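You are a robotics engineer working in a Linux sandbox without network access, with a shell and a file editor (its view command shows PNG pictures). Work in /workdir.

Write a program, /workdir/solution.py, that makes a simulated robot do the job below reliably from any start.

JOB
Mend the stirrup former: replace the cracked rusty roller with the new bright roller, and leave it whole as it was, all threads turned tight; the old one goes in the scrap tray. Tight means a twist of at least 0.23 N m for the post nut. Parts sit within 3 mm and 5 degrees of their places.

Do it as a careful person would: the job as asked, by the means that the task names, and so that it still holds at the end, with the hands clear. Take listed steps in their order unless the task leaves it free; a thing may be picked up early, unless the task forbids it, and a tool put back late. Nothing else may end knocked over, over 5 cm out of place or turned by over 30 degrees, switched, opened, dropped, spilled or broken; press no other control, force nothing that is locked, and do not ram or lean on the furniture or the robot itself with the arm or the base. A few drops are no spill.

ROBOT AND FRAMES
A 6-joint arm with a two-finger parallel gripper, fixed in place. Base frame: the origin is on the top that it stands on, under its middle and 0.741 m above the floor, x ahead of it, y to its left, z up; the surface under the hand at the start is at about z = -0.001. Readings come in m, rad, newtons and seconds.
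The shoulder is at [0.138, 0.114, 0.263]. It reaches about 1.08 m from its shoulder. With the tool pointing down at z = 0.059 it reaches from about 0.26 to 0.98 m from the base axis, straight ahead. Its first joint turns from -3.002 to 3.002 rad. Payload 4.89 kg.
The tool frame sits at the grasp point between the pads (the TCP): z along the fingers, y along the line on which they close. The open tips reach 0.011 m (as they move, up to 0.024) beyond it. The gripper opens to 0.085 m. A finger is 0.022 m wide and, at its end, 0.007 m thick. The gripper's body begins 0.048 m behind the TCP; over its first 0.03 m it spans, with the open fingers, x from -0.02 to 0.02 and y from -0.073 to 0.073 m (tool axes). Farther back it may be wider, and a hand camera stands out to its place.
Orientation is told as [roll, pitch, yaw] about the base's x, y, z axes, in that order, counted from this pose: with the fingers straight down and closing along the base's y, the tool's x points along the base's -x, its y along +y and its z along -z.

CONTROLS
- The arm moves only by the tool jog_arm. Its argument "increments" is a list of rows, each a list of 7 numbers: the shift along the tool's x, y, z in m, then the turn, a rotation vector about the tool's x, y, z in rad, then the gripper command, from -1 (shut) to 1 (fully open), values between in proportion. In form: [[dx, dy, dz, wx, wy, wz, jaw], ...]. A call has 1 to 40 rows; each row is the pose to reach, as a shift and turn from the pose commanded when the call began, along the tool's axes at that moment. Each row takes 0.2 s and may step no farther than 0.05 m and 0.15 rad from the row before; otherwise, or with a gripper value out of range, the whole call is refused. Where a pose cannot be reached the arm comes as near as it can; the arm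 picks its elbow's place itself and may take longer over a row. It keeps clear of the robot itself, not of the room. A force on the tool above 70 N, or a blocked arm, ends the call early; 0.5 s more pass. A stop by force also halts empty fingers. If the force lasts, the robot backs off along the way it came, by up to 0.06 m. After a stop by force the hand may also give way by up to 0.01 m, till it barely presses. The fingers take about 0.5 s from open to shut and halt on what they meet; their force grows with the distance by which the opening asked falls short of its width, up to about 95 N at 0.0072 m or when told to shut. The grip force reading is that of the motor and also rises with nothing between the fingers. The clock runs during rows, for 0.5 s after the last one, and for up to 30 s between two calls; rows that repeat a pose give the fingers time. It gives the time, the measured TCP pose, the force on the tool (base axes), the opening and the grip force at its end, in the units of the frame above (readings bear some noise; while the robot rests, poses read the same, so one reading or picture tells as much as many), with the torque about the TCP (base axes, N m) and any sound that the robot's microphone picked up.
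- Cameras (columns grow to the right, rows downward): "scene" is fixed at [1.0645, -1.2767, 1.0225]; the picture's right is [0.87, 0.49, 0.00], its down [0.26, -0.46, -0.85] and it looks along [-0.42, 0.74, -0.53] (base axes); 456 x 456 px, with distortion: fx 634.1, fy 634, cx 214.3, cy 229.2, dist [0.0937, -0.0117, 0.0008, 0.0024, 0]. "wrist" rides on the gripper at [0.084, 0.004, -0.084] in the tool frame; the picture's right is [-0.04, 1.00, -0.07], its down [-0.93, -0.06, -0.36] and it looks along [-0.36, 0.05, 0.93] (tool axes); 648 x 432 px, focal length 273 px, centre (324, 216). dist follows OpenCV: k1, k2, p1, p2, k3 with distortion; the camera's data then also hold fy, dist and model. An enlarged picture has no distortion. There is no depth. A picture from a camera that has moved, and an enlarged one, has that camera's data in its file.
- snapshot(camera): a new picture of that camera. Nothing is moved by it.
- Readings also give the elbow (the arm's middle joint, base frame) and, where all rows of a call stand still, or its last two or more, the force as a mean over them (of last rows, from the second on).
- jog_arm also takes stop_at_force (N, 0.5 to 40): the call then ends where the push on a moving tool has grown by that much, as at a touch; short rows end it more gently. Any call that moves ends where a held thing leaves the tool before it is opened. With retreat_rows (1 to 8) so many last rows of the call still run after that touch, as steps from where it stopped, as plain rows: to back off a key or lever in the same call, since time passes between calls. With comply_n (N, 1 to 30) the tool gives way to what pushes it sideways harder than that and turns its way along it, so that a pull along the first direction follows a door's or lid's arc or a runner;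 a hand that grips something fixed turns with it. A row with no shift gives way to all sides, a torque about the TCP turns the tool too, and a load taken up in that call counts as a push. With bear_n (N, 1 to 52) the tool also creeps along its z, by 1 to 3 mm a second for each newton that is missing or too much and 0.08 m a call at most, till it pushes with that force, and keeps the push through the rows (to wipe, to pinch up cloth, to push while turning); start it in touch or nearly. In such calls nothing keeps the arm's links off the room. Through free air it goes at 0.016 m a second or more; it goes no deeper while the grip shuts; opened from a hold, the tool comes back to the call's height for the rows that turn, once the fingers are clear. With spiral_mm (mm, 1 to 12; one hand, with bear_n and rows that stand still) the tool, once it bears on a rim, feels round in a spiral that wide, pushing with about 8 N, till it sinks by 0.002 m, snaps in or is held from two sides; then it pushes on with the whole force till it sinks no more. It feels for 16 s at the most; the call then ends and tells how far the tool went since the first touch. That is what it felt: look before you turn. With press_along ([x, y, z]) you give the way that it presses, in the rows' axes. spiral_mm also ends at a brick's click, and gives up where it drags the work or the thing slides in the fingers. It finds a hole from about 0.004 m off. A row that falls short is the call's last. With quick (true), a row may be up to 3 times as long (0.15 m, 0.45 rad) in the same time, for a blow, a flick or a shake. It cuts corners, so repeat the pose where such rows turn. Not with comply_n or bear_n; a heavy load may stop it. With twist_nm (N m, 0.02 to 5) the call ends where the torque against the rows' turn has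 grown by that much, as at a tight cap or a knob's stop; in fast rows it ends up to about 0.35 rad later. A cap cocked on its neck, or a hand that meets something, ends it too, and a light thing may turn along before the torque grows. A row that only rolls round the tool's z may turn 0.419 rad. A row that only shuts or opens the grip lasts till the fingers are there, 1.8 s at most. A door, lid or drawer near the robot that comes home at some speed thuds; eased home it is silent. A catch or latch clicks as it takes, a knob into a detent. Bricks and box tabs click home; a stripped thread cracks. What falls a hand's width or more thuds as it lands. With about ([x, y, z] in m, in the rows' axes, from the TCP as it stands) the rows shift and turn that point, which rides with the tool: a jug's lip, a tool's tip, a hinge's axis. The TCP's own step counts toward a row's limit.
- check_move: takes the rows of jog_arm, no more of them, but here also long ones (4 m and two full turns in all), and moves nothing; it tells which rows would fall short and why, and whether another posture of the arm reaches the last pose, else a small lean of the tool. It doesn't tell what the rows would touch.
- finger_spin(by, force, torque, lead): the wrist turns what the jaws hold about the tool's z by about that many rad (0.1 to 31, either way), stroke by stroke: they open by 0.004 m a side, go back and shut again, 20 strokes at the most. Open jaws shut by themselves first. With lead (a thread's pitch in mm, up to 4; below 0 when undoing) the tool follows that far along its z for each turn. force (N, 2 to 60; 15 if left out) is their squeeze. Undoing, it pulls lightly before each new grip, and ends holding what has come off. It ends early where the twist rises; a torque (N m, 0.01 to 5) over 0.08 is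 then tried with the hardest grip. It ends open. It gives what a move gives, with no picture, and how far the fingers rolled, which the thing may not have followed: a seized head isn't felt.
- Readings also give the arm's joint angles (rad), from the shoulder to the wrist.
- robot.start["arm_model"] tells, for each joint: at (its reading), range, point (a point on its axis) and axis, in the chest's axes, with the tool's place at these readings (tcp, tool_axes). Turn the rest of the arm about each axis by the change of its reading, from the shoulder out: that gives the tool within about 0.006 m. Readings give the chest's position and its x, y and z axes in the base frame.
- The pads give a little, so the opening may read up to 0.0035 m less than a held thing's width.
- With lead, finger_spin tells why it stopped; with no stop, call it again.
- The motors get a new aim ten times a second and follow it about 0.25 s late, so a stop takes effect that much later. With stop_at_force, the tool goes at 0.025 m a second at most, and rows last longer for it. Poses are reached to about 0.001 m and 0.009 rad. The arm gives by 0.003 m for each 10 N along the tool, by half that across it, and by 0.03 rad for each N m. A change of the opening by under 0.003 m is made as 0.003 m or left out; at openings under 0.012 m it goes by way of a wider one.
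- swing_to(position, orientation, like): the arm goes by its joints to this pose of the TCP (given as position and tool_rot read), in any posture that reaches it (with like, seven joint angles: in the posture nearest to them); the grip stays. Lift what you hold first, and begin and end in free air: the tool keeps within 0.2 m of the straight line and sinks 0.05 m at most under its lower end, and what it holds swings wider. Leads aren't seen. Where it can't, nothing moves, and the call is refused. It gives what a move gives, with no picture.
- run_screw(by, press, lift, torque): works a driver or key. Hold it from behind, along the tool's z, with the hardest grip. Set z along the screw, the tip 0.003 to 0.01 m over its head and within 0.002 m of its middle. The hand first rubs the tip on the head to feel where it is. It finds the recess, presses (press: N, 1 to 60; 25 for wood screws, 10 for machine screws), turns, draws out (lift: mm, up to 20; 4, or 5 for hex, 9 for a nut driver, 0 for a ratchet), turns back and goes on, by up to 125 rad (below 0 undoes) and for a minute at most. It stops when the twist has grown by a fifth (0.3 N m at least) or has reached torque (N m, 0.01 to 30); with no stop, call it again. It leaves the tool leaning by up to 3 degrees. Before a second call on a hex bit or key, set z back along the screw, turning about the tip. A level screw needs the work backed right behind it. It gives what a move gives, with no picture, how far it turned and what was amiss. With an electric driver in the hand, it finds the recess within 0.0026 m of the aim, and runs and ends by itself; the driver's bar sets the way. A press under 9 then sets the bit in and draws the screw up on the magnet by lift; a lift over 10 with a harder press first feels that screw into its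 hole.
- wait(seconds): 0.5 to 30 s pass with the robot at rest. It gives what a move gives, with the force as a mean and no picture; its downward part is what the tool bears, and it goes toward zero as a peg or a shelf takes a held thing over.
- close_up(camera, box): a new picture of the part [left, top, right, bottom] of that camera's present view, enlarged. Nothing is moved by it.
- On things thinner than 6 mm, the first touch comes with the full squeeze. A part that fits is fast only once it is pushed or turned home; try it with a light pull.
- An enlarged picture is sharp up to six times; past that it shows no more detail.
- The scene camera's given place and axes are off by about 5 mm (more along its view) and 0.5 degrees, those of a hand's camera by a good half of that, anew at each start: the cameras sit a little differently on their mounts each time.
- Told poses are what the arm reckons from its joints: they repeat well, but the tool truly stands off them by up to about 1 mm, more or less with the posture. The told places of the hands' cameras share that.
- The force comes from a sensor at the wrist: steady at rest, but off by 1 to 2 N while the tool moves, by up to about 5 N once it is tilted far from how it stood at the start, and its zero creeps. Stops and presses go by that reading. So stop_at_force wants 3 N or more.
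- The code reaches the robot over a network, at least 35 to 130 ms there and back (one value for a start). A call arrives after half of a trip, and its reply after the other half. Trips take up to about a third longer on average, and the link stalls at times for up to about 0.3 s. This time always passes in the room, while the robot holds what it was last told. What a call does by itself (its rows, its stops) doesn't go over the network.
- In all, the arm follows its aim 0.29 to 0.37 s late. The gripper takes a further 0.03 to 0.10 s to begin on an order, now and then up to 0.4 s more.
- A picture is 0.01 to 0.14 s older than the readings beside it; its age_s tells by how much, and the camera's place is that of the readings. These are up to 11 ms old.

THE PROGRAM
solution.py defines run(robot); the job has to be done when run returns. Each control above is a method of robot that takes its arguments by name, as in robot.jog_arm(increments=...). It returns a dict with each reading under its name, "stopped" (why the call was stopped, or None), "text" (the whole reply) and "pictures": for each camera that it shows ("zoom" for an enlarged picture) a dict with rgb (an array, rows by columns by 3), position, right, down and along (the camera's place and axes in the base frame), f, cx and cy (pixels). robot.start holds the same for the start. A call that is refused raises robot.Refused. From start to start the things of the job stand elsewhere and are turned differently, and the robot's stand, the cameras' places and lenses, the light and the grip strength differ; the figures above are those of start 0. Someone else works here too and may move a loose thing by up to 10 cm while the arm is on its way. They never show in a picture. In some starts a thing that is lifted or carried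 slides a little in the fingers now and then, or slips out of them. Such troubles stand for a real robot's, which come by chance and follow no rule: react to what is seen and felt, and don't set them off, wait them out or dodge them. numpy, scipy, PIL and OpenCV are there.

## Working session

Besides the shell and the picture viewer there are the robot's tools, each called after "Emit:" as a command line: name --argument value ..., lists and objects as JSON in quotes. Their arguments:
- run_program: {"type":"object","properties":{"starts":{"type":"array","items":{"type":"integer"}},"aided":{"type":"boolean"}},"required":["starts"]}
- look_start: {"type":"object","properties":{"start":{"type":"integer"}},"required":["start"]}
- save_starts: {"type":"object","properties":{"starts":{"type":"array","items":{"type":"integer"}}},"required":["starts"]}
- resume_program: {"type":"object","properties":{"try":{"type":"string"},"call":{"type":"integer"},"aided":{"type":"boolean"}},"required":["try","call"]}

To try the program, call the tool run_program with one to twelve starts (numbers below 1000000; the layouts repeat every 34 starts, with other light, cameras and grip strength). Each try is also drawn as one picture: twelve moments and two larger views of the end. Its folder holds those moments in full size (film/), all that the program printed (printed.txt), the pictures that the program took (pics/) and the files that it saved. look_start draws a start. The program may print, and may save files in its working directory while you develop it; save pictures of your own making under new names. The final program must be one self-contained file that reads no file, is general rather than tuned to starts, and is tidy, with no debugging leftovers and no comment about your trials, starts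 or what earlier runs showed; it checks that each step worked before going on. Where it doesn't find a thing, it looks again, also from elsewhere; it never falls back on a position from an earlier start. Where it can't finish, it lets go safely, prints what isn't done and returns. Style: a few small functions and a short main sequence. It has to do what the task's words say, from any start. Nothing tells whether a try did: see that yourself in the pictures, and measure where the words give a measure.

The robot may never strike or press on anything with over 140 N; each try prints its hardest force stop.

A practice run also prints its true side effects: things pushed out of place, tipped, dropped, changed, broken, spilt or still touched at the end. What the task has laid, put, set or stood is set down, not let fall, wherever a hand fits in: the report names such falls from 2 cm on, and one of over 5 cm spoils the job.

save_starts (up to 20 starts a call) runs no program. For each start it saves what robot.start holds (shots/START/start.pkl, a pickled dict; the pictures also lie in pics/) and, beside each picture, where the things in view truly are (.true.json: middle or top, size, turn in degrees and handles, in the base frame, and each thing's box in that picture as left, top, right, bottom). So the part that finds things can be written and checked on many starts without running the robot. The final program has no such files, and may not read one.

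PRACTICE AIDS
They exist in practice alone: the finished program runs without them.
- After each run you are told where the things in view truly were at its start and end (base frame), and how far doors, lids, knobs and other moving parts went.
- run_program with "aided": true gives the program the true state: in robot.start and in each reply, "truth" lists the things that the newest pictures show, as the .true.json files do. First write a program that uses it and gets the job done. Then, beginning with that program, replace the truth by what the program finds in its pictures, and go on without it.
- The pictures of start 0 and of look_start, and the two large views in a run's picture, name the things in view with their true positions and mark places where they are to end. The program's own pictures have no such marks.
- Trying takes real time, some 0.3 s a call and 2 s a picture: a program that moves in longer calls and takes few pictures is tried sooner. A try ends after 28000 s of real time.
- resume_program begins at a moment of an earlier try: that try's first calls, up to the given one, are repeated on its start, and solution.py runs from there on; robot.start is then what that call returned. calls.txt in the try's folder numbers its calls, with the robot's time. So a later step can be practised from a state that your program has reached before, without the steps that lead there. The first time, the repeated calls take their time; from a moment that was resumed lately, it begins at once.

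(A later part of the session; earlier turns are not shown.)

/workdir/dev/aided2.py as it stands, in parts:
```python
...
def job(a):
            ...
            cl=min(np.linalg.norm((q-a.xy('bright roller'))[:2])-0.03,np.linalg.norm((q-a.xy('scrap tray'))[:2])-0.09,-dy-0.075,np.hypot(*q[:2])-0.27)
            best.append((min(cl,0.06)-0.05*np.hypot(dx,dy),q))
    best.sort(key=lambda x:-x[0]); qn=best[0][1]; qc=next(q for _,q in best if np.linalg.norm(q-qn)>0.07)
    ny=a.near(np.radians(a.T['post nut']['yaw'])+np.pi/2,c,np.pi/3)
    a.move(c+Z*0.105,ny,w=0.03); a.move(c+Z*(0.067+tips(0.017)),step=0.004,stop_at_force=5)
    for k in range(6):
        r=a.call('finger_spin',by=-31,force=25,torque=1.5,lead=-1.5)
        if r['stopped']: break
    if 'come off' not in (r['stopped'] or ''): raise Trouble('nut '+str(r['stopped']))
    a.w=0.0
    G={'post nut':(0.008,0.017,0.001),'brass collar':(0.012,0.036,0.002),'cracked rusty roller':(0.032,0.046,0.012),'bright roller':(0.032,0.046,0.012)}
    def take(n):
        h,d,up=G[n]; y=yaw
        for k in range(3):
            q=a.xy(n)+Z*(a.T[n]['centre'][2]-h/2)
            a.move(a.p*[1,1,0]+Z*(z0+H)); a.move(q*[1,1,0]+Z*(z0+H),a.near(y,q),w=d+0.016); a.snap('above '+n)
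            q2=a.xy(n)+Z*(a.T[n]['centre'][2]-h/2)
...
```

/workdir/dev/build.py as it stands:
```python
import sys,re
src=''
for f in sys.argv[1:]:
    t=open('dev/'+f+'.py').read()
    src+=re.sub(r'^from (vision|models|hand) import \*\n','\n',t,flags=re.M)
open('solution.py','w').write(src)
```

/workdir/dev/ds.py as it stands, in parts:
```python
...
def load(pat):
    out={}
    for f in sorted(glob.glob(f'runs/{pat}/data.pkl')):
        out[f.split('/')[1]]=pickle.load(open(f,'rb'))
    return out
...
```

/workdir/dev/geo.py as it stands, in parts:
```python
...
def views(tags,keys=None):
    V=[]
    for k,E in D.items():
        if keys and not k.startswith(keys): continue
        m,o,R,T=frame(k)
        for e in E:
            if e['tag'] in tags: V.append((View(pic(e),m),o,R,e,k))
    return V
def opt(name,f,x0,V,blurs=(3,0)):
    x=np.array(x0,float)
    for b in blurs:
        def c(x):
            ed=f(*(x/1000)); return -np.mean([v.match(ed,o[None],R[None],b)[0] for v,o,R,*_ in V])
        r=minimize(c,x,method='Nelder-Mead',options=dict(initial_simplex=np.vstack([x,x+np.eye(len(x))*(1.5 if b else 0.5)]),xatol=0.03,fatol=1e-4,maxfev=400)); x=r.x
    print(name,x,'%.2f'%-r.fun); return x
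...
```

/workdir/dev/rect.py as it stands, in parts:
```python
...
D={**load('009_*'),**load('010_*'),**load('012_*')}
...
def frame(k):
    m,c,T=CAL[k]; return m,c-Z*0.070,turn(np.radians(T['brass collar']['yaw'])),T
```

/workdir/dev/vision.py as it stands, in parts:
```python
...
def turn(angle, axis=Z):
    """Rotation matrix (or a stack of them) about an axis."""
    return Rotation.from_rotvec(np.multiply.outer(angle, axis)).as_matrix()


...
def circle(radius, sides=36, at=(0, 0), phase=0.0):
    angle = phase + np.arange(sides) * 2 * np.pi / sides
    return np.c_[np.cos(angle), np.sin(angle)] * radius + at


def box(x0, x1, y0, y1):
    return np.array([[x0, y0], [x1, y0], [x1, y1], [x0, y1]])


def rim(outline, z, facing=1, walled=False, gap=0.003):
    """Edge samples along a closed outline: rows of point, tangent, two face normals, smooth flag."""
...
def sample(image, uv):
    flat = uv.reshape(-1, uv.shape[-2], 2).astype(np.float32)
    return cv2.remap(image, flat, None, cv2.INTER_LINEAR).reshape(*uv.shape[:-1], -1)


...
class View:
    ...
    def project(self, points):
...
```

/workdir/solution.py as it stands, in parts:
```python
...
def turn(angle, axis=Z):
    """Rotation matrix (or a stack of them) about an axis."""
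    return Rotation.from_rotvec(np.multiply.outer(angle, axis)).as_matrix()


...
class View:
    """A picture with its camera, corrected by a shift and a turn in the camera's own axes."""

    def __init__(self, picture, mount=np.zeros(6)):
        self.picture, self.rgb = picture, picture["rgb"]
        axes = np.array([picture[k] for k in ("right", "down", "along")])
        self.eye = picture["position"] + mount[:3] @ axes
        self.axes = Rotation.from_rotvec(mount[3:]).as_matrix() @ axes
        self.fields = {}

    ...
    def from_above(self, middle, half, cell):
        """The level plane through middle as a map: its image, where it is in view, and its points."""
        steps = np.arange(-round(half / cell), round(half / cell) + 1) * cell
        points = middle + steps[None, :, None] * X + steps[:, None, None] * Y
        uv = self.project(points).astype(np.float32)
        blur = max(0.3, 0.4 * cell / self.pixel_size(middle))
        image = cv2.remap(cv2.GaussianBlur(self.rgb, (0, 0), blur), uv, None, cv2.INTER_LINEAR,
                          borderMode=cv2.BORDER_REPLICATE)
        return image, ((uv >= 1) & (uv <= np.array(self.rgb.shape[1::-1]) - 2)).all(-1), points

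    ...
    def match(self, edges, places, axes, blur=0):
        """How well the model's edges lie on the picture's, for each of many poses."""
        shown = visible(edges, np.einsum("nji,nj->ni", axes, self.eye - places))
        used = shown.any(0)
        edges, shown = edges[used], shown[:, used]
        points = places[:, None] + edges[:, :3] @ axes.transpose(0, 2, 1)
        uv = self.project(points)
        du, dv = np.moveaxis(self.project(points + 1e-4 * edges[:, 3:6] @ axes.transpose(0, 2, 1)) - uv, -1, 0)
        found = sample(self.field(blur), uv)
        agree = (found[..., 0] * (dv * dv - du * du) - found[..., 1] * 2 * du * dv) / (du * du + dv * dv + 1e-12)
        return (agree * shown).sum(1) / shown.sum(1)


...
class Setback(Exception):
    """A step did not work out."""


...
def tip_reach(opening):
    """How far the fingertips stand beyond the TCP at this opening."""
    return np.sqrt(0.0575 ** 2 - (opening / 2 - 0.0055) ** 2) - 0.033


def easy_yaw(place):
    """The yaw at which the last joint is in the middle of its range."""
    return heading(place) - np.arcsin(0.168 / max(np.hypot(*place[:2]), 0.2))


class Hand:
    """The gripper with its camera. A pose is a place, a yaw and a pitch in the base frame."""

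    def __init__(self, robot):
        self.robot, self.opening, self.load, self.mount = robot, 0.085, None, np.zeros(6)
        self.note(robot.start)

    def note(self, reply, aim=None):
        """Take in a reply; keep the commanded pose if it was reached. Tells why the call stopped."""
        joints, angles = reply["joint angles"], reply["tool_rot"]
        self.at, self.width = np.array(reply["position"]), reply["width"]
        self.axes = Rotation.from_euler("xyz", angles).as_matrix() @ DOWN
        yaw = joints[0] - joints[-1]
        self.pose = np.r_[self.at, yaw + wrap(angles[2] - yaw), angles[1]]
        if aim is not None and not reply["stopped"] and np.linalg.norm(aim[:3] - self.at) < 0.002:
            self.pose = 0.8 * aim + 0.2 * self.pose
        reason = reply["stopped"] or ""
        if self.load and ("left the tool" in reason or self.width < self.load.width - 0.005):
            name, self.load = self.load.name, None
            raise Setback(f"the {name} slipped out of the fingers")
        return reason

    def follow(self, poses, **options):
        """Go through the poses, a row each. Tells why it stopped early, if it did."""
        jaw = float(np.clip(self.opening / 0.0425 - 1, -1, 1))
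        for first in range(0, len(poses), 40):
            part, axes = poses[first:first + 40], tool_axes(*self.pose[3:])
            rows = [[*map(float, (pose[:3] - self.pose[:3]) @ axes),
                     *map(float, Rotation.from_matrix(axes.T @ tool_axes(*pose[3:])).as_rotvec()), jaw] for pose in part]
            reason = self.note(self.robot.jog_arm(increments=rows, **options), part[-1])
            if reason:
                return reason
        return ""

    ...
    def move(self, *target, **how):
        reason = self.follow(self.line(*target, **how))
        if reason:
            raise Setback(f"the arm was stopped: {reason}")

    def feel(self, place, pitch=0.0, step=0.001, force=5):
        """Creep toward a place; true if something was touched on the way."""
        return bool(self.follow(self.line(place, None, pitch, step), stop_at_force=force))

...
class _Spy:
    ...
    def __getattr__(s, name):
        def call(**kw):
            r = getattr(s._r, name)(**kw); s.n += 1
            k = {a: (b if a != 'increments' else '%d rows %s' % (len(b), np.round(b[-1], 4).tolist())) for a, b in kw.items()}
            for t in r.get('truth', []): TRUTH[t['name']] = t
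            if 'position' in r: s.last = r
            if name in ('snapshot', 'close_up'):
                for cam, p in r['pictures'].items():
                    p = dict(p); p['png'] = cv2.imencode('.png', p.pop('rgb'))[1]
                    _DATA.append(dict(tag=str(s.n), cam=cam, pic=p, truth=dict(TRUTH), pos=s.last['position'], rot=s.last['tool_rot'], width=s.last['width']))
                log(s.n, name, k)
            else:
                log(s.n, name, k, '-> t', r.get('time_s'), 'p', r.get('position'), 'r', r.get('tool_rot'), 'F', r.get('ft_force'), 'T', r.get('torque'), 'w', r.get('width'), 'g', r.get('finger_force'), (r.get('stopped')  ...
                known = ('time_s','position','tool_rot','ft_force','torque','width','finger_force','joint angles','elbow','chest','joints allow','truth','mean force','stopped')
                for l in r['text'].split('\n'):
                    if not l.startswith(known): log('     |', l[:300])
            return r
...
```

```bash
cd /workdir; cat > dev/t_col.py <<'E'
import sys,time; sys.path.insert(0,'dev')
from geo import *
from models import *
e=[e for e in D['012_start12'] if e['tag'] in('ring','jaw')]
print([(x['pic']['along'],x['pic']['cx'],x['pic']['f']) for x in e], {D[k][0]['pic']['png'].shape and pic(D[k][0])['rgb'].shape for k in D})
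def col(v,P): return np.median(sample(v.rgb,v.project(P)[None])[0],0)
for name,r,h,tags in(('bright roller',0.017,0.016,('over2','above bright roller','near bright roller','held bright roller')),('cracked rusty roller',0.017,0.016,('above cracked rusty roller','near cracked rusty roller','held cracked rusty roller')),('brass collar',0.013,0.006,('near brass collar','above brass collar')),('scrap tray',0.03,-0.013,('over2',))):
  for tag in tags:
    W=[];B=[]
    for v,o,R,e,k in views((tag,)):
        p=np.array(e['truth'][name]['centre']); c=col(v,np.c_[circle(r),np.full(36,h)]+p).astype(float)
        W.append((c[0]-c[2])/(c[0]+c[2])); B.append(c.mean()/np.median(v.rgb.mean(2)))
    print(name,tag,np.sort(W)[[0,1,len(W)//2,-3,-2,-1]],np.sort(B)[[0,len(B)//2,-2,-1]])
def rbox(a,b,r):
    c=circle(r,16,phase=np.pi/16); return c+np.sign(c)*[a-r,b-r]
V=[]
for v,o,R,e,k in views(('over2','held cracked rusty roller')):
    t=e['truth']['scrap tray']; V.append((v,np.array(t['centre']),turn(np.radians(t['yaw']))))
opt('rim',lambda a,b,z:rim(box(-a,a,-b,b),z,gap=0.008),[70,55,17.5],V,(1,0))
opt('rim in',lambda a,b,z:rim(box(-a,a,-b,b),z,gap=0.008),[66,51,17.5],V,(0,))
opt('foot',lambda a,b,z:rim(box(-a,a,-b,b),z,-1,True,gap=0.008),[69,54,-17.5],V,(2,0))
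def floor(a,b,z):
    e=rim(box(-a,a,-b,b),z,-1,True,gap=0.008); e[:,9:12]*=-1; return e
opt('floor',floor,[66,51,-13.5],V,(2,0))
E
python3 dev/t_col.py
```

```text
[(array([ 0.28,  0.33, -0.9 ]), -216.0, 1529.1), (array([ 0.28,  0.33, -0.9 ]), 1020.0, 1529.1)] {(432, 648, 3)}
bright roller over2 [0.02 0.02 0.08 0.12 0.12 0.14] [0.67 0.9  1.65 1.7 ]
bright roller above bright roller [0.   0.02 0.06 0.09 0.09 0.09] [0.56 0.81 0.89 0.9 ]
bright roller near bright roller [-0.   -0.    0.06  0.09   nan   nan] [0.   0.8  0.91 1.28]
bright roller held bright roller [0.02 0.04 0.08 0.09 0.09 0.11] [0.95 0.99 1.06 1.07]
cracked rusty roller above cracked rusty roller [0.27 0.28 0.37 0.42 0.43 0.48] [0.35 0.48 0.57 0.64]
cracked rusty roller near cracked rusty roller [0.26 0.27 0.34 0.4  0.42 0.42] [0.75 0.88 0.99 0.99]
cracked rusty roller held cracked rusty roller [0.21 0.26 0.36 0.37 0.38 0.4 ] [0.64 0.73 0.79 0.79]
brass collar near brass collar [0.52 0.54 0.62 0.74 0.74 0.76] [0.36 0.82 1.   1.04]
brass collar above brass collar [0.52 0.55 0.64 0.78 0.8  0.84] [0.42 0.58 0.83 0.86]
scrap tray over2 [-0.04 -0.03  0.04  0.07  0.08  0.09] [0.33 0.62 0.73 0.79]
rim [68.76 52.74 16.92] 0.50
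rim in [68.75 52.74 16.93] 0.50/workdir/dev/t_col.py:12: RuntimeWarning: invalid value encountered in scalar divide
  W.append((c[0]-c[2])/(c[0]+c[2])); B.append(c.mean()/np.median(v.rgb.mean(2)))
Traceback (most recent call last):
  File "/workdir/dev/t_col.py", line 21, in <module>
    opt('foot',lambda a,b,z:rim(box(-a,a,-b,b),z,-1,True,gap=0.008),[69,54,-17.5],V,(2,0))
    ~~~^^^^^^^^^^^^^^^^^^^^^^^^^^^^^^^^^^^^^^^^^^^^^^^^^^^^^^^^^^^^^^^^^^^^^^^^^^^^^^^^^^^
  File "/workdir/dev/geo.py", line 18, in opt
    r=minimize(c,x,method='Nelder-Mead',options=dict(initial_simplex=np.vstack([x,x+np.eye(len(x))*(1.5 if b else 0.5)]),xatol=0.03,fatol=1e-4,maxfev=400)); x=r.x
  File "/workdir/dev/geo.py", line 17, in c
    ed=f(*(x/1000)); return -np.mean([v.match(ed,o[None],R[None],b)[0] for v,o,R,*_ in V])
                                      ~~~~~~~^^^^^^^^^^^^^^^^^^^^^^
  File "/workdir/dev/vision.py", line 132, in match
    found = sample(self.field(blur), uv)
  File "/workdir/dev/vision.py", line 72, in sample
    flat = uv.reshape(-1, uv.shape[-2], 2).astype(np.float32)
           ~~~~~~~~~~^^^^^^^^^^^^^^^^^^^^^
ValueError: cannot reshape array of size 0 into shape (0,2)
```

```bash
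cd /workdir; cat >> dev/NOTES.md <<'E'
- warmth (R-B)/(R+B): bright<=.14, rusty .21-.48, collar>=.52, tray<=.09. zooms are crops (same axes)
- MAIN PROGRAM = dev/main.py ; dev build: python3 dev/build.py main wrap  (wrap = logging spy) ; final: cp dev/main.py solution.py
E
cat > dev/main.py <<'E'
"""Mend the stirrup former: nut and collar off, old roller into the tray, new roller on, collar on, nut tight."""
import cv2
import numpy as np
from scipy.optimize import least_squares
from scipy.spatial.transform import Rotation

X, Y, Z = np.eye(3)
DOWN = np.diag([-1.0, 1.0, -1.0])
LOW, HIGH = 0.122, 0.33                  # heights of the TCP over the bench: to carry, and to pass over everything
ROLLER_SEAT, COLLAR_SEAT, NUT_SEAT = 0.037, 0.060, 0.070    # heights of the parts' middles on the post
NUT_START = 0.078                        # height of the nut's middle where its thread begins
BITE = 0.003                             # the fingertips reach this far below the middle of what they grip
WRIST_RANGE = 2.93
SEEN = 0.3                               # least edge score of a thing that is really there


class Setback(Exception):
    """A step did not work out."""


# ---------------------------------------------------------------- shapes

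def turn(angle, axis=Z):
    """Rotation matrix (or a stack of them) about an axis."""
    return Rotation.from_rotvec(np.multiply.outer(angle, axis)).as_matrix()


def wrap(angle, period=2 * np.pi):
    return (angle + period / 2) % period - period / 2


def heading(vector):
    return np.arctan2(vector[1], vector[0])


def flat_size(vectors):
    return np.hypot(vectors[..., 0], vectors[..., 1])


def tilt(axes):
    return np.arccos(min(1.0, abs(axes[2, 2])))


def circle(radius, sides=36, at=(0, 0), phase=0.0):
    angle = phase + np.arange(sides) * 2 * np.pi / sides
    return np.c_[np.cos(angle), np.sin(angle)] * radius + at


def box(x0, x1, y0, y1):
    return np.array([[x0, y0], [x1, y0], [x1, y1], [x0, y1]])


def rim(outline, z, gap=1.0, facing=1, walled=False):
    """Edge samples along a closed outline: rows of point, tangent, two face normals and a smooth flag."""
    rows = []
    for a, b in zip(outline, np.roll(outline, -1, 0)):
        length = np.linalg.norm(b - a)
        along = np.r_[(b - a) / length, 0]
        wall = np.cross(along, Z) if walled else facing * Z
        count = max(1, round(length / gap))
        rows += [np.r_[a + (b - a) * (k + 0.5) / count, z, along, facing * Z, wall, 0] for k in range(count)]
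    return np.array(rows)


def rims(outline, z, gap=1.0, walled=False):
    """The same outline on the upper and the lower face."""
    return np.vstack([rim(outline, side * z, gap, side, walled) for side in (1, -1)])


def prism(outline, half, gap):
    """Edge samples of an upright prism; of a many-sided one's wall only the outline shows."""
    sides = np.roll(outline, -1, 0) - outline
    normals = np.c_[sides[:, 1], -sides[:, 0], np.zeros(len(sides))]
    count = round(2 * half / gap)
    upright = [np.r_[corner, half * ((2 * k + 1) / count - 1), Z, one, other, len(outline) > 8]
               for corner, one, other in zip(outline, np.roll(normals, 1, 0), normals) for k in range(count)]
    return np.vstack([rims(outline, half, gap, True), upright])


def sleeve(radius, half, bore, bevel):
    """Edge samples of a chamfered round part with a bevelled bore."""
    return np.vstack([prism(circle(radius), half - 0.001, 0.004), rims(circle(radius - 0.001), half),
                      rims(circle(bore + bevel, 18), half), rims(circle(bore, 18), half - bevel)])


FORMER = np.vstack([rim(box(-0.0844, 0.1246, -0.0746, 0.0746), 0.012, 0.008),       # plate, about the post's foot
                    rim(box(0.0685, 0.1148, -0.0476, -0.0176), 0.012, 0.008),       # label
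                    rim(box(0.0746, 0.115, 0.0315, 0.056), 0.044, 0.008),           # stop block
                    rim(box(-0.186, -0.058, -0.0135, 0.0135) @ turn(0.206)[:2, :2], 0.023, 0.008),   # lever
                    rim(circle(0.062), 0.0205),                                     # disc
                    rim(circle(0.013, 12, (-0.008, 0.045)), 0.046),                 # pin
                    rim(circle(0.018, 18), 0.065)])                                 # top of the stack
TRAY = np.vstack([prism(box(-0.069, 0.069, -0.054, 0.054), 0.017, 0.008),
                  rim(box(-0.066, 0.066, -0.051, 0.051), -0.013, 0.016)])
ROLLER = sleeve(0.023, 0.016, 0.0103, 0.0015)
COLLAR = sleeve(0.018, 0.006, 0.0053, 0.001)
NUT = np.vstack([prism(circle(0.0098, 6, phase=np.pi / 6), 0.004, 0.0015), rims(circle(0.005, 18), 0.004)])
JAW_SEAT, JAW_AXES = np.array([0.0713, 0.0007, 0]), turn(0.28)      # the open jaw, from where the spanner is held
SLOT = np.array([[0.0135, 0.0087], [-0.005, 0.0087], [-0.0097, 0.0015]])
SHANK = np.array([[-0.1, 0.008], [-0.02, 0.0086], [0.03, 0.0096], [0.05, 0.012]])
JAW = rims(np.vstack([circle(0.019, 18, (-0.0027, 0))[2:-1], SLOT * [1, -1], SLOT[::-1]]) @ JAW_AXES[:2, :2].T
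           + JAW_SEAT[:2], 0.0032, 0.003, True)
SPANNER = np.vstack([JAW, rims(np.vstack([SHANK * [1, -1], SHANK[::-1]]), 0, 0.005),
                     *[rims(circle(radius, 12, (-0.1138, 0)), 0.005) for radius in (0.0138, 0.0098)]])


def swivels(count, period=2 * np.pi, axes=np.eye(3)):
    return list(turn(np.arange(count) * period / count) @ axes)


LEANING = [axes for lean in (0.5, 1.0, np.pi / 2) for axes in swivels(16, axes=turn(lean, Y))]


# ---------------------------------------------------------------- seeing

def edge_field(rgb, sigma):
    """Edges as a two-channel field: the doubled gradient angle, scaled by the local contrast."""
    image = cv2.GaussianBlur(np.sqrt(rgb.astype(np.float32) + 4), (0, 0), sigma)
    gx, gy = cv2.Sobel(image, -1, 1, 0), cv2.Sobel(image, -1, 0, 1)
    field = np.dstack([(gx * gx - gy * gy).sum(2), 2 * (gx * gy).sum(2)])
    size = np.sqrt(np.linalg.norm(field, axis=2)) + 1e-6
    peak = cv2.dilate(size, np.ones((5, 5), np.uint8))
    return field / (size * (peak + 2 * np.median(size) + 0.3))[..., None]


def edge_code(step):
    """What the edge field holds on an edge that runs along this step in the picture."""
    du, dv = np.moveaxis(step, -1, 0)
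    return np.stack([dv * dv - du * du, -2 * du * dv], -1) / (du * du + dv * dv + 1e-12)[..., None]


def sample(image, uv):
    return cv2.remap(image, uv.astype(np.float32), None, cv2.INTER_LINEAR)


def visible(edges, eye):
    """Which edge samples face the eye, given in the shape's own frame."""
    sight = eye[..., None, :] - edges[:, :3]
    one, other = (sight * edges[:, 6:9]).sum(-1) > 0, (sight * edges[:, 9:12]).sum(-1) > 0
    return np.where(edges[:, 12] > 0, one ^ other, one | other)


class View:
    """A picture with its camera, corrected by a shift and a turn in the camera's own axes."""

    def __init__(self, picture, mount=np.zeros(6)):
        self.picture, self.rgb, self.fields = picture, picture["rgb"], {}
        axes = np.array([picture[key] for key in ("right", "down", "along")])
        self.eye = picture["position"] + mount[:3] @ axes
        self.axes = Rotation.from_rotvec(mount[3:]).as_matrix() @ axes

    def local(self, points):
        return (points - self.eye) @ self.axes.T

    def project(self, points):
        pic, local = self.picture, self.local(points)
        xy = np.clip(local[..., :2] / np.maximum(local[..., 2:], 1e-3), -2, 2)
        if "dist" in pic:
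            r2 = np.minimum((xy * xy).sum(-1, keepdims=True), 1.0)
            xy = xy * (1 + r2 * (pic["dist"][0] + r2 * pic["dist"][1]))
        return xy * [pic["f"], pic.get("fy", pic["f"])] + [pic["cx"] - 0.5, pic["cy"] - 0.5]

    def pixel_size(self, point):
        return max(self.local(point)[2], 0.02) / self.picture["f"]

    def from_above(self, middle, half, cell):
        """The level plane through middle as a map: its image, where it is in view, and its points."""
        steps = np.arange(-round(half / cell), round(half / cell) + 1) * cell
        points = middle + steps[None, :, None] * X + steps[:, None, None] * Y
        uv, last = self.project(points), np.array(self.rgb.shape[1::-1]) - 1
        smooth = cv2.GaussianBlur(self.rgb, (0, 0), max(0.3, 0.4 * cell / self.pixel_size(middle)))
        return sample(smooth, np.clip(uv, 0, last)), ((uv > 0) & (uv < last)).all(-1), points

    def field(self, blur):
        if blur not in self.fields:
            self.fields[blur] = cv2.GaussianBlur(self.field(0), (0, 0), blur) if blur else edge_field(self.rgb, 1.2)
        return self.fields[blur]

    def match(self, edges, places, axes, blur=0):
        """How well a shape's edges lie on the picture's, for each of many poses."""
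        shown = visible(edges, np.einsum("nji,nj->ni", axes, self.eye - places))
        edges, shown = edges[shown.any(0)], shown[:, shown.any(0)]
        points = places[:, None] + edges[:, :3] @ axes.transpose(0, 2, 1)
        uv = self.project(points)
        code = edge_code(self.project(points + 1e-4 * edges[:, 3:6] @ axes.transpose(0, 2, 1)) - uv)
        return ((sample(self.field(blur), uv) * code).sum(-1) * shown).sum(1) / np.maximum(shown.sum(1), 1)

    def warmth(self, points):
        """How much redder than blue the picture is at these points."""
        red, _, blue = np.median(sample(self.rgb, self.project(points)[None])[0], 0) + 1
        return (red - blue) / (red + blue)


def propose(view, edges, stances, middle, half, cell):
    """Slide a shape, in each of its stances, over a level square about middle: the three likeliest poses."""
    rise = np.median(edges[visible(edges, view.eye - middle), 2]) * Z
    plane = middle + rise
    image, inside, points = view.from_above(plane, half + np.abs(edges[:, :3]).max(), cell)
    field = cv2.GaussianBlur(edge_field(image, 0.7), (0, 0), 0.7) * inside[..., None]

    def cast(spots):
        sight = spots - view.eye
        return (view.eye + sight * (plane[2] - view.eye[2]) / sight[:, 2:] - plane)[:, :2] / cell

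    maps = []
    for axes in stances:
        shown = edges[visible(edges, (view.eye - middle) @ axes)]
        spots = middle + shown[:, :3] @ axes.T
        cells = np.round(cast(spots)).astype(int)
        reach = np.abs(cells).max()
        kernel = np.zeros((2 * reach + 1, 2 * reach + 1, 2), np.float32)
        code = edge_code(cast(spots + 1e-4 * shown[:, 3:6] @ axes.T) - cast(spots))
        np.add.at(kernel, (cells[:, 1] + reach, cells[:, 0] + reach), code / len(shown))
        maps.append(sum(cv2.filter2D(field[..., k], -1, kernel[..., k], borderType=cv2.BORDER_CONSTANT) for k in (0, 1)))
    scores, stance = np.max(maps, 0), np.argmax(maps, 0)
    scores[np.abs(points - plane).max(-1) > half] = -1
    poses = []
    for _ in range(3):
        best = np.unravel_index(scores.argmax(), scores.shape)
        poses.append((points[best] - rise, stances[stance[best]]))
        scores[flat_size(points - points[best]) < 6 * cell] = -1
    return poses


def fit(views, edges, place, axes, slack, level=False):
    """Improve a pose that is about slack (m) off, from coarse to fine. Gives place, axes and score."""
    random = np.random.default_rng(0)
    sight = (place - views[0].eye) / np.linalg.norm(place - views[0].eye)
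    scale = slack * np.diag([1, 1, 1, *np.array([not level, not level, 1]) * 1.5 / np.abs(edges[:, :3]).max()])
    scale[:3, :3] += 2 * slack * np.outer(sight, sight)
    mean, spread = np.zeros(6), np.eye(6)

    def poses(amounts):
        steps = amounts @ scale
        return place + steps[:, :3], Rotation.from_rotvec(steps[:, 3:]).as_matrix() @ axes

    for width in slack * np.array([0.6, 0.25, 0.1, 0]):
        blurs = [round(width / view.pixel_size(place), 1) for view in views]
        for _ in range(4):
            amounts = mean + random.standard_normal((150, 6)) @ np.linalg.cholesky(spread).T
            scores = sum(view.match(edges, *poses(amounts), blur * (blur > 0.6)) for view, blur in zip(views, blurs))
            best = amounts[np.argsort(-scores)[:20]]
            spread = 0.35 * spread + 0.65 * (best - mean).T @ (best - mean) / len(best)
            mean = best.mean(0)
    places, turned = poses(mean[None])
    return places[0], turned[0], min(view.match(edges, places, turned)[0] for view in views)


class Thing:
    """Something on the bench: its shape, the ways it may lie, its colour and, once seen, its pose."""

    def __init__(self, name, edges, stances, warmth=(-1, 1), width=0.0):
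        self.name, self.edges, self.stances, self.warmth, self.width = name, edges, stances, warmth, width
        self.radius, self.half = flat_size(edges).max(), edges[:, 2].max()
        self.place, self.axes = None, np.eye(3)

    def points(self):
        return self.place + self.edges[:, :3] @ self.axes.T

    def glimpse(self, view, middles, half):
        """The best pose about one of these middles in a picture, as place and axes; None if it is not there."""
        cell = np.clip(self.radius / 12, 0.0008, 0.003)
        guesses = [guess for middle in middles for guess in propose(view, self.edges, self.stances, middle, half, cell)]
        poses = sorted((fit([view], self.edges, *guess, cell) for guess in guesses), key=lambda pose: -pose[2])
        for place, axes, score in poses:
            face = np.c_[circle(0.74 * self.radius), np.full(36, np.copysign(self.half, axes[2, 2]))]
            if score > SEEN and self.warmth[0] < view.warmth(place + face @ axes.T) < self.warmth[1]:
                return place, axes
        return None


def redness(view):
    """A map of the reachable bench by how red it looks, and its points."""
    image, inside, points = view.from_above(np.zeros(3), 0.8, 0.005)
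    red, green, blue = np.moveaxis(image + 8.0, -1, 0)
    scores = cv2.GaussianBlur(np.log(np.maximum(red / np.maximum(green, blue), 1)) ** 2 * inside, (0, 0), 14)
    return np.where((np.abs(flat_size(points) - 0.53) < 0.25) & (points[..., 0] > 0), scores, -1), points


def solve_mount(views, places):
    """The correction of the hand camera under which all views see one thing in the same place."""
    def errors(guess):
        rows = [guess[:3] / 0.003, guess[3:6] / 0.005]
        for view, place in zip(views, places):
            seen, meant = view.local(place), View(view.picture, guess[:6]).local(guess[6:])
            rows.append((seen - meant * [seen[2] / meant[2], seen[2] / meant[2], 1]) / [0.0001, 0.0001, 0.002])
        return np.concatenate(rows)

    solved = least_squares(errors, np.r_[np.zeros(6), places[-1]], x_scale=0.001).x
    return solved[:6], solved[6:]


# ---------------------------------------------------------------- moving

def tool_axes(yaw, pitch):
    return turn(yaw) @ turn(pitch, Y) @ DOWN


def tip_reach(opening):
    """How far the fingertips stand beyond the TCP at this opening."""
    return np.sqrt(0.0575 ** 2 - (opening / 2 - 0.0055) ** 2) - 0.033


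def easy_yaw(place):
    """The yaw at which the last joint is in the middle of its range."""
    return heading(place) - np.arcsin(0.168 / max(flat_size(place), 0.2))


def clearance(points, tips, yaw, opening):
    """The least gap between the points and a hand whose fingertips stand about tips."""
    x, y, up = ((points - tips) @ turn(yaw)).T
    gaps = np.maximum(np.abs(x) - np.interp(up, [0.03, 0.055], [0.011, 0.02]),
                      np.abs(y) - opening / 2 - np.interp(up, [0, 0.02, 0.055], [0.007, 0.013, 0.045]))
    return gaps[up > 0].min(initial=1.0)


class Hand:
    """The gripper with its camera. A pose is a place, a yaw and a pitch in the base frame."""

    def __init__(self, robot):
        self.robot, self.opening, self.load, self.mount = robot, 0.085, None, np.zeros(6)
        self.note(robot.start)
        self.first = View(robot.start["pictures"]["wrist"]), self.at, self.axes

    def note(self, reply, aim=None):
        """Take in a reply, keeping to the pose aimed at if it was reached. Tells why the call stopped."""
        joints, angles, reason = reply["joint angles"], reply["tool_rot"], reply["stopped"] or ""
        self.at, self.width = np.array(reply["position"]), reply["width"]
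        self.axes = Rotation.from_euler("xyz", angles).as_matrix() @ DOWN
        yaw = joints[0] - joints[-1]
        self.pose = np.r_[self.at, yaw + wrap(angles[2] - yaw), angles[1]]
        if aim is not None and not reason and np.linalg.norm(aim[:3] - self.at) < 0.002:
            self.pose = 0.8 * aim + 0.2 * self.pose
        if self.load and ("left the tool" in reason or self.width < self.load.width - 0.005):
            lost, self.load = self.load, None
            lost.place = np.r_[self.at[:2], lost.place[2]]
            raise Setback(f"the {lost.name} slipped out of the fingers")
        return reason

    def follow(self, poses, **options):
        """Go through the poses, a row each. Tells why it stopped early, if it did."""
        jaw = float(np.clip(self.opening / 0.0425 - 1, -1, 1))
        for first in range(0, len(poses), 40):
            part, axes = poses[first:first + 40], tool_axes(*self.pose[3:])
            rows = [np.r_[(pose[:3] - self.pose[:3]) @ axes,
                          Rotation.from_matrix(axes.T @ tool_axes(*pose[3:])).as_rotvec(), jaw].tolist() for pose in part]
            reason = self.note(self.robot.jog_arm(increments=rows, **options), part[-1])
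            if reason:
                return reason
        return ""

    def line(self, place, yaw, pitch, step):
        """Poses on the straight way to this one; without a yaw the present one is kept."""
        easy = easy_yaw(place)
        yaw = self.pose[3] if yaw is None else easy + np.clip(wrap(yaw - easy), -WRIST_RANGE, WRIST_RANGE)
        way = np.r_[place, yaw, pitch] - self.pose
        count = int(max(np.linalg.norm(way[:3]) / step, np.linalg.norm(way[3:]) / 0.135)) + 1
        return [self.pose + way * (k + 1) / count for k in range(count)]

    def move(self, place, yaw=None, pitch=0.0, step=0.04):
        reason = self.follow(self.line(place, yaw, pitch, step))
        if reason:
            raise Setback(f"the arm was stopped: {reason}")

    def feel(self, place, step=0.001, force=5):
        """Creep toward a place; true if something was touched on the way."""
        return bool(self.follow(self.line(place, None, self.pose[4], step), stop_at_force=force))

    def grip(self, opening):
        self.opening = opening
        self.follow([self.pose])

    def look(self, point, half):
        """A picture from the hand, enlarged to what lies within half of the point."""
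        view, at, axes = self.first
        point, size = at + axes @ ((point - self.at) @ self.axes), np.array(view.rgb.shape[1::-1])
        reach = size * np.clip(half / view.pixel_size(point) / size[1], 1 / 12, 1 / 2)
        middle = np.clip(view.project(point), reach, size - reach)
        reply = self.robot.close_up(camera="wrist", box=np.r_[middle - reach, middle + reach].astype(int).tolist())
        return View(reply["pictures"]["zoom"], self.mount)


# ---------------------------------------------------------------- the job

class Job:
    """The things on the bench and the steps that handle them."""

    def __init__(self, robot):
        self.robot, self.hand, self.bumps = robot, Hand(robot), np.zeros((0, 3))
        steel, round_stances = (-1, 0.19), [np.eye(3), *LEANING]
        self.former = Thing("former", FORMER, swivels(72))
        self.tray = Thing("scrap tray", TRAY, swivels(36, np.pi), steel)
        self.spanner = Thing("spanner", SPANNER, swivels(72) + swivels(72, axes=turn(np.pi, X)), width=0.019)
        self.old = Thing("rusty roller", ROLLER, round_stances, (0.17, 1), 0.046)
        self.new = Thing("bright roller", ROLLER, round_stances, steel, 0.046)
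        self.collar = Thing("collar", COLLAR, round_stances, (0.25, 1), 0.036)
        self.nut = Thing("nut", NUT, swivels(6, np.pi / 3) + LEANING, (-1, 0.3), 0.017)
        self.post, self.front = np.zeros(3), 0.0      # the post's foot; the yaw that puts the camera at the front

    def bench(self, x, y, z=0.0):
        """A point given along, across and above the former, from the post's foot."""
        return self.post + turn(self.front - np.pi / 2) @ [x, y, z]

    def over(self, place, height):
        return np.r_[place[:2], self.post[2] + height]

    def travel(self, place, height=LOW, yaw=None, pitch=0.0):
        """Go straight up, across and straight down to a height over a place."""
        hand, goal = self.hand, self.over(place, height)
        level = max(hand.pose[2], goal[2], self.post[2] + LOW)
        if level > hand.pose[2] + 0.003:
            hand.move(np.r_[hand.pose[:2], level], None, hand.pose[4], 0.012 if hand.load else 0.03)
        hand.move(np.r_[goal[:2], level], yaw, pitch, 0.03 if hand.load else 0.045)
        if level > goal[2] + 0.001:
            hand.move(goal, None, pitch)

    def hover(self, place, height):
        """Go to look at a place, from as nearly above it as the arm reaches."""
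        self.travel(place * np.clip(flat_size(place), 0.29, 0.88) / flat_size(place), height, self.front)

    def obstacles(self, but=None):
        things = self.former, self.tray, self.spanner, self.old, self.new, self.collar, self.nut
        return np.vstack([self.bumps, *[thing.points() for thing in things if thing is not but and thing.place is not None]])

    def persist(self, step, *arguments, tries=5):
        """Do a step, and after a setback get clear and do it again."""
        for left in reversed(range(tries)):
            try:
                return step(*arguments)
            except Setback as setback:
                print(f"Setback: {setback}.")
                if not left:
                    raise
                self.get_clear()

    def get_clear(self):
        if not self.hand.load and self.hand.opening == 0:
            self.hand.grip(self.hand.width + 0.014)
        self.travel(self.hand.pose, max(LOW, self.hand.pose[2] - self.post[2]))

    # ------------------------------------------------------------ finding

    def find_former(self):
        """Look down on the reddest places of the scene, one after another, until the former is among them."""
        self.travel(self.hand.pose, HIGH)
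        scores, points = redness(View(self.robot.snapshot(camera="scene")["pictures"]["scene"]))
        while scores.max() >= 0:
            spot = points[np.unravel_index(scores.argmax(), scores.shape)]
            scores[flat_size(points - spot) < 0.2] = -1
            self.front = easy_yaw(spot)
            self.hover(spot, HIGH)
            view = self.hand.look(spot, 0.4)
            place, axes, score = max((fit([view], FORMER, *guess, 0.004, True)
                                      for guess in propose(view, FORMER, self.former.stances, spot, 0.2, 0.003)),
                                     key=lambda pose: pose[2])
            if score > 0.4:
                self.former.place, self.former.axes = place, axes
                self.post, self.front = place, heading(axes[:, 0]) + np.pi / 2
                return
        raise Setback("the former was not found")

    def calibrate(self):
        """Correct the camera by views of the collar from all round; then take the post's axis from the nut."""
        hand, outside = self.hand, COLLAR[flat_size(COLLAR) > 0.01]
        views, places, place, hand.mount = [], [], self.over(self.post, COLLAR_SEAT), np.zeros(6)
        for height, swing in (0.22, 0), (0.135, -2), (0.135, 0), (0.135, 2):
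            self.travel(self.post, height, easy_yaw(self.post) + swing)
            views.append(hand.look(place, 0.04))
            place, _, score = fit(views[-1:], outside, *propose(views[-1], outside, [np.eye(3)], place, 0.02, 0.001)[0],
                                  0.0015, True)
            if score < SEEN:
                raise Setback("the collar was not seen on the post")
            places.append(place)
        hand.mount, self.collar.place = solve_mount(views, places)
        views = [View(view.picture, hand.mount) for view in views[1:]]
        guess = propose(views[0], NUT, swivels(6, np.pi / 3), self.collar.place + 0.01 * Z, 0.004, 0.0005)[0]
        self.nut.place, self.nut.axes, score = fit(views, NUT, *guess, 0.0006, True)
        if score < SEEN:
            raise Setback("the nut was not seen on the post")
        self.post = np.r_[self.nut.place[:2], self.collar.place[2] - COLLAR_SEAT]
        self.gauge_height(views[0].axes @ Z)

    def gauge_height(self, camera_up):
        """Touch the collar on both sides of the nut, and shift all that was seen to the height felt."""
        hand = self.hand
        hand.opening = 0.026
        reach = COLLAR_SEAT + self.collar.half + tip_reach(hand.opening)
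        self.travel(self.post, reach + 0.02, self.choose_grasp(self.nut, self.nut.place, self.nut.axes)[0])
        if not hand.feel(self.over(self.post, reach - 0.018)):
            raise Setback("the collar was not felt")
        error = hand.at[2] + 0.0003 - reach - self.post[2]
        hand.mount[:3] += error * camera_up
        self.post, self.nut.place, self.collar.place = (p + error * Z for p in (self.post, self.nut.place, self.collar.place))
        self.former.place, self.old.place = self.post, self.over(self.post, ROLLER_SEAT)

    def examine(self, thing, height=LOW):
        """Measure a thing from two sides where it is thought to be; true if it is there."""
        aside = self.bench(0.05 + 0.35 * height, 0) - self.post
        self.hover(thing.place + np.copysign(1, aside @ thing.place) * aside, min(HIGH, height + 0.07))
        views = [self.hand.look(thing.place, thing.radius + 0.03)]
        pose = thing.glimpse(views[0], [thing.place], 0.025)
        if pose is None:
            return False
        self.hover(pose[0], height + 0.5 * (thing.radius > 0.05) * thing.radius)
        views.append(self.hand.look(pose[0], thing.radius + 0.015))
        place, axes, score = fit(views, thing.edges, *pose, 0.0015)
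        if score < SEEN or not -0.005 < place[2] - self.post[2] < 0.1:
            return False
        thing.place, thing.axes = place, axes
        return True

    def search(self, thing):
        """Look over the bench piece by piece, outward from where the thing is expected."""
        expected = self.bench(0.22, -0.03) if thing.place is None else self.over(thing.place, 0)
        spots = [expected + 0.17 * np.array([x, y, 0]) for x in range(-2, 3) for y in range(-2, 3)]
        for spot in sorted(spots, key=lambda spot: flat_size(spot - expected)):
            if 0.22 < flat_size(spot) < 0.95 and flat_size(spot - self.bench(0.1, -0.05)) < 0.42:
                self.hover(spot, HIGH)
                view = self.hand.look(spot, 0.1 + thing.radius)
                levels = [0.013] if thing is self.spanner else [0] if thing is self.tray else [0, 0.025, 0.055]
                pose = thing.glimpse(view, [spot + (level + thing.half) * Z for level in levels], 0.1)
                if pose is not None:
                    thing.place = pose[0]
                    if self.examine(thing, HIGH - 0.02) and self.examine(thing):
                        return
        thing.place = None
        raise Setback(f"the {thing.name} was not found")

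    def locate(self, thing):
        if thing.place is None or not self.examine(thing):
            self.search(thing)

    def survey(self):
        """Find the loose things, and rate the bench in front of the former as a place to put parts."""
        for thing in self.tray, self.new:
            self.persist(self.locate, thing, tries=2)
        middle = self.bench(0.05, -0.15)
        self.hover(middle, HIGH)
        image, inside, points = self.hand.look(middle, 0.4).from_above(middle, 0.25, 0.004)
        grey = cv2.GaussianBlur(np.log(image + 20.0), (0, 0), 1)
        marks = np.hypot(cv2.Sobel(grey, -1, 1, 0), cv2.Sobel(grey, -1, 0, 1)).max(2) + ~inside
        clutter = cv2.dilate(marks, cv2.getStructuringElement(cv2.MORPH_ELLIPSE, (21, 21)))
        usable = ((points - self.post) @ (self.bench(0, 1) - self.post) < 0) & (np.abs(flat_size(points) - 0.58) < 0.27)
        cost = flat_size(points - self.post) + 0.3 * np.maximum(clutter - 0.3, 0)
        self.spots = points[usable][np.argsort(cost[usable])]

    def free_spot(self, part):
        """Where the part's middle would be on the best empty piece of bench."""
        points = self.obstacles(part)
        for spot in self.spots:
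            if flat_size(points - spot).min() > 0.05 and flat_size(spot - self.bench(0.02, 0)) > 0.1:
                return spot + part.half * Z
        raise Setback("there is no free place on the bench")

    # ------------------------------------------------------------ handling

    def choose_grasp(self, thing, place, axes):
        """The yaw and the place of the TCP that suit a thing in this pose and keep the hand clear."""
        if thing is self.spanner:
            best, period = heading(-axes[:, 0]), 2 * np.pi
        elif tilt(axes) > 0.15:
            best, period = heading(axes[:, 2]), np.pi
        elif thing is self.nut:
            best, period = heading(axes[:, 1]), np.pi / 3
        else:
            best, period = self.front, np.pi / 18
        points = self.obstacles(thing)
        points = points[flat_size(points - place) > thing.width / 2 + 0.001]

        def merit(yaw, tips):
            return (min(clearance(points, tips, yaw, thing.width + 0.014), 0.008) - 0.3 * flat_size(tips - place)
                    - 0.02 * abs(wrap(yaw - best, period)) - 0.002 * abs(wrap(yaw - self.front)))

        options = [(yaw, place - BITE * Z + turn(yaw) @ [shift, 0, 0]) for yaw in best + np.arange(36) * np.pi / 18
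                   for shift in (0, -0.005, 0.005) if abs(wrap(yaw - easy_yaw(place))) < WRIST_RANGE]
        yaw, tips = max(options, key=lambda option: merit(*option))
        return yaw, tips + tip_reach(thing.width) * Z

    def straddle(self, thing):
        """Bring the open fingers down on both sides of a thing."""
        hand = self.hand
        yaw, place = self.choose_grasp(thing, thing.place, thing.axes)
        hand.opening = thing.width + 0.014
        self.travel(place, LOW, yaw)
        above = place + (thing.half + 0.012) * Z
        if (hand.feel(above, 0.005) or hand.feel(place, 0.002)) and hand.at[2] > place[2] + 0.002:
            sides = np.outer([-1, 1], hand.axes[:, 1]) * (hand.opening / 2 + 0.004)
            self.bumps = np.vstack([self.bumps, hand.at + sides - tip_reach(hand.opening) * Z])
            raise Setback(f"the fingers met something beside the {thing.name}")

    def take(self, thing):
        """Find a thing and grip it, unless it is in the hand already."""
        if self.hand.load is thing:
            return
        self.locate(thing)
        if thing is self.nut and self.on_post(thing):
            self.unscrew()
        else:
            self.straddle(thing)
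            self.hand.grip(0)
        if not -0.004 < self.hand.width - thing.width < 0.005:
            raise Setback(f"the {thing.name} was not gripped")
        self.hand.load = thing

    def held_pose(self, thing):
        """Where the thing in the hand is, counted from the TCP, and how it is turned."""
        hand = self.hand
        meant = hand.at + hand.axes[:, 2] * (tip_reach(thing.width) - BITE)
        place, axes = thing.glimpse(hand.look(meant, thing.radius + 0.012), [meant], 0.008) or (meant, thing.axes)
        return place - hand.at, axes

    def let_go(self):
        hand = self.hand
        thing, hand.load = hand.load, None
        hand.grip(hand.width + 0.014)
        thing.place = hand.at + hand.axes[:, 2] * (tip_reach(thing.width) - BITE)

    def set_aside(self):
        """Put what is held on the bench, tipping a part that lay on its side so that it settles on a face."""
        hand, thing = self.hand, self.hand.load
        spot = self.free_spot(thing)
        pitch = 0.85 * (tilt(thing.axes) > 0.75)
        self.travel(spot, LOW, easy_yaw(spot) + np.pi / 2 if pitch else self.front, pitch)
        hand.feel(self.over(spot, 0.01), 0.002)
        self.let_go()

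    def put(self, thing, place, axes=np.eye(3)):
        """Carry the thing in the hand to a place and lower it there until it rests."""
        hand, threading = self.hand, flat_size(place - self.post) < 0.001
        if tilt(thing.axes) < 0.15:
            self.travel(place, LOW, self.choose_grasp(thing, place, axes)[0])
            offset, thing.axes = self.held_pose(thing)
        if tilt(thing.axes) > 0.15 or threading and (tilt(thing.axes) > 0.07 or flat_size(offset) > 0.003):
            self.set_aside()
            raise Setback(f"the {thing.name} was not square in the fingers")
        goal = place - offset
        hand.move(self.over(goal, LOW))
        if not hand.feel(goal + 0.005 * Z, 0.002 if threading else 0.004):
            hand.feel(goal - 0.005 * Z)
        if threading and hand.at[2] > goal[2] + 0.002:
            hand.follow([hand.pose] * 3, bear_n=10, spiral_mm=4)
        if abs(hand.at[2] - goal[2]) > 0.004:
            self.bumps = np.vstack([self.bumps, hand.at + offset]) if not threading else self.bumps
            raise Setback(f"the {thing.name} did not come to rest where it should")

    def on_post(self, part):
        return flat_size(part.place - self.post) < 0.003 and tilt(part.axes) < 0.15

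    def confirm(self, thing, place, within):
        if not self.examine(thing) or flat_size(thing.place - place) > within or abs(thing.place[2] - place[2]) > 0.003:
            raise Setback(f"the {thing.name} is not in its place")

    # ------------------------------------------------------------ the nut

    def spin(self, way, torque):
        """Turn the nut between the fingers along its thread, on (1) or off (-1), until something stops it."""
        for _ in range(6):
            reason = self.hand.note(self.robot.finger_spin(by=31 * way, force=25, torque=torque, lead=1.5 * way))
            if reason:
                return reason
        return ""

    def unscrew(self):
        """Spin the nut off; if it is too tight for the fingers, start it with the spanner."""
        self.straddle(self.nut)
        if "come off" not in self.spin(-1, 1.5):
            self.persist(self.locate, self.spanner, tries=2)
            rest = self.spanner.place, self.spanner.axes
            try:
                self.persist(self.use_spanner)
            finally:
                self.persist(self.return_spanner, *rest)
            raise Setback("the nut needed the spanner")
        self.hand.opening = 0

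    def use_spanner(self):
        """Slide the open jaw onto the nut and turn it by a twelfth of a turn."""
        hand, swing, back = self.hand, 0.55, 0.03
        self.take(self.spanner)
        flipped = turn(np.pi, X) if self.spanner.axes[2, 2] < 0 else np.eye(3)
        crank = heading(flipped @ JAW_AXES[:, 0])

        def awkwardness(way):
            tails = [self.post - turn(way - crank + angle) @ X * 0.1 for angle in (0, swing)]
            return max(max((tail - self.post) @ (self.bench(0, 1) - self.post), 0.33 - flat_size(tail),
                           abs(wrap(heading(tail - self.post) - easy_yaw(tail))) - 2.5) for tail in tails)

        way = min(heading(self.nut.axes[:, 1]) + np.arange(6) * np.pi / 3, key=awkwardness)
        forward = turn(way) @ X
        self.travel(self.post - back * forward - turn(way - crank) @ flipped @ JAW_SEAT, LOW, way - crank + np.pi)
        for rise in 0.015, 0:
            place = hand.at - Z * (tip_reach(self.spanner.width) - BITE)
            axes = turn(hand.pose[3] + np.pi) @ flipped
            place, axes, score = fit([hand.look(place + axes @ JAW_SEAT, 0.03)], JAW, place, axes, 0.002)
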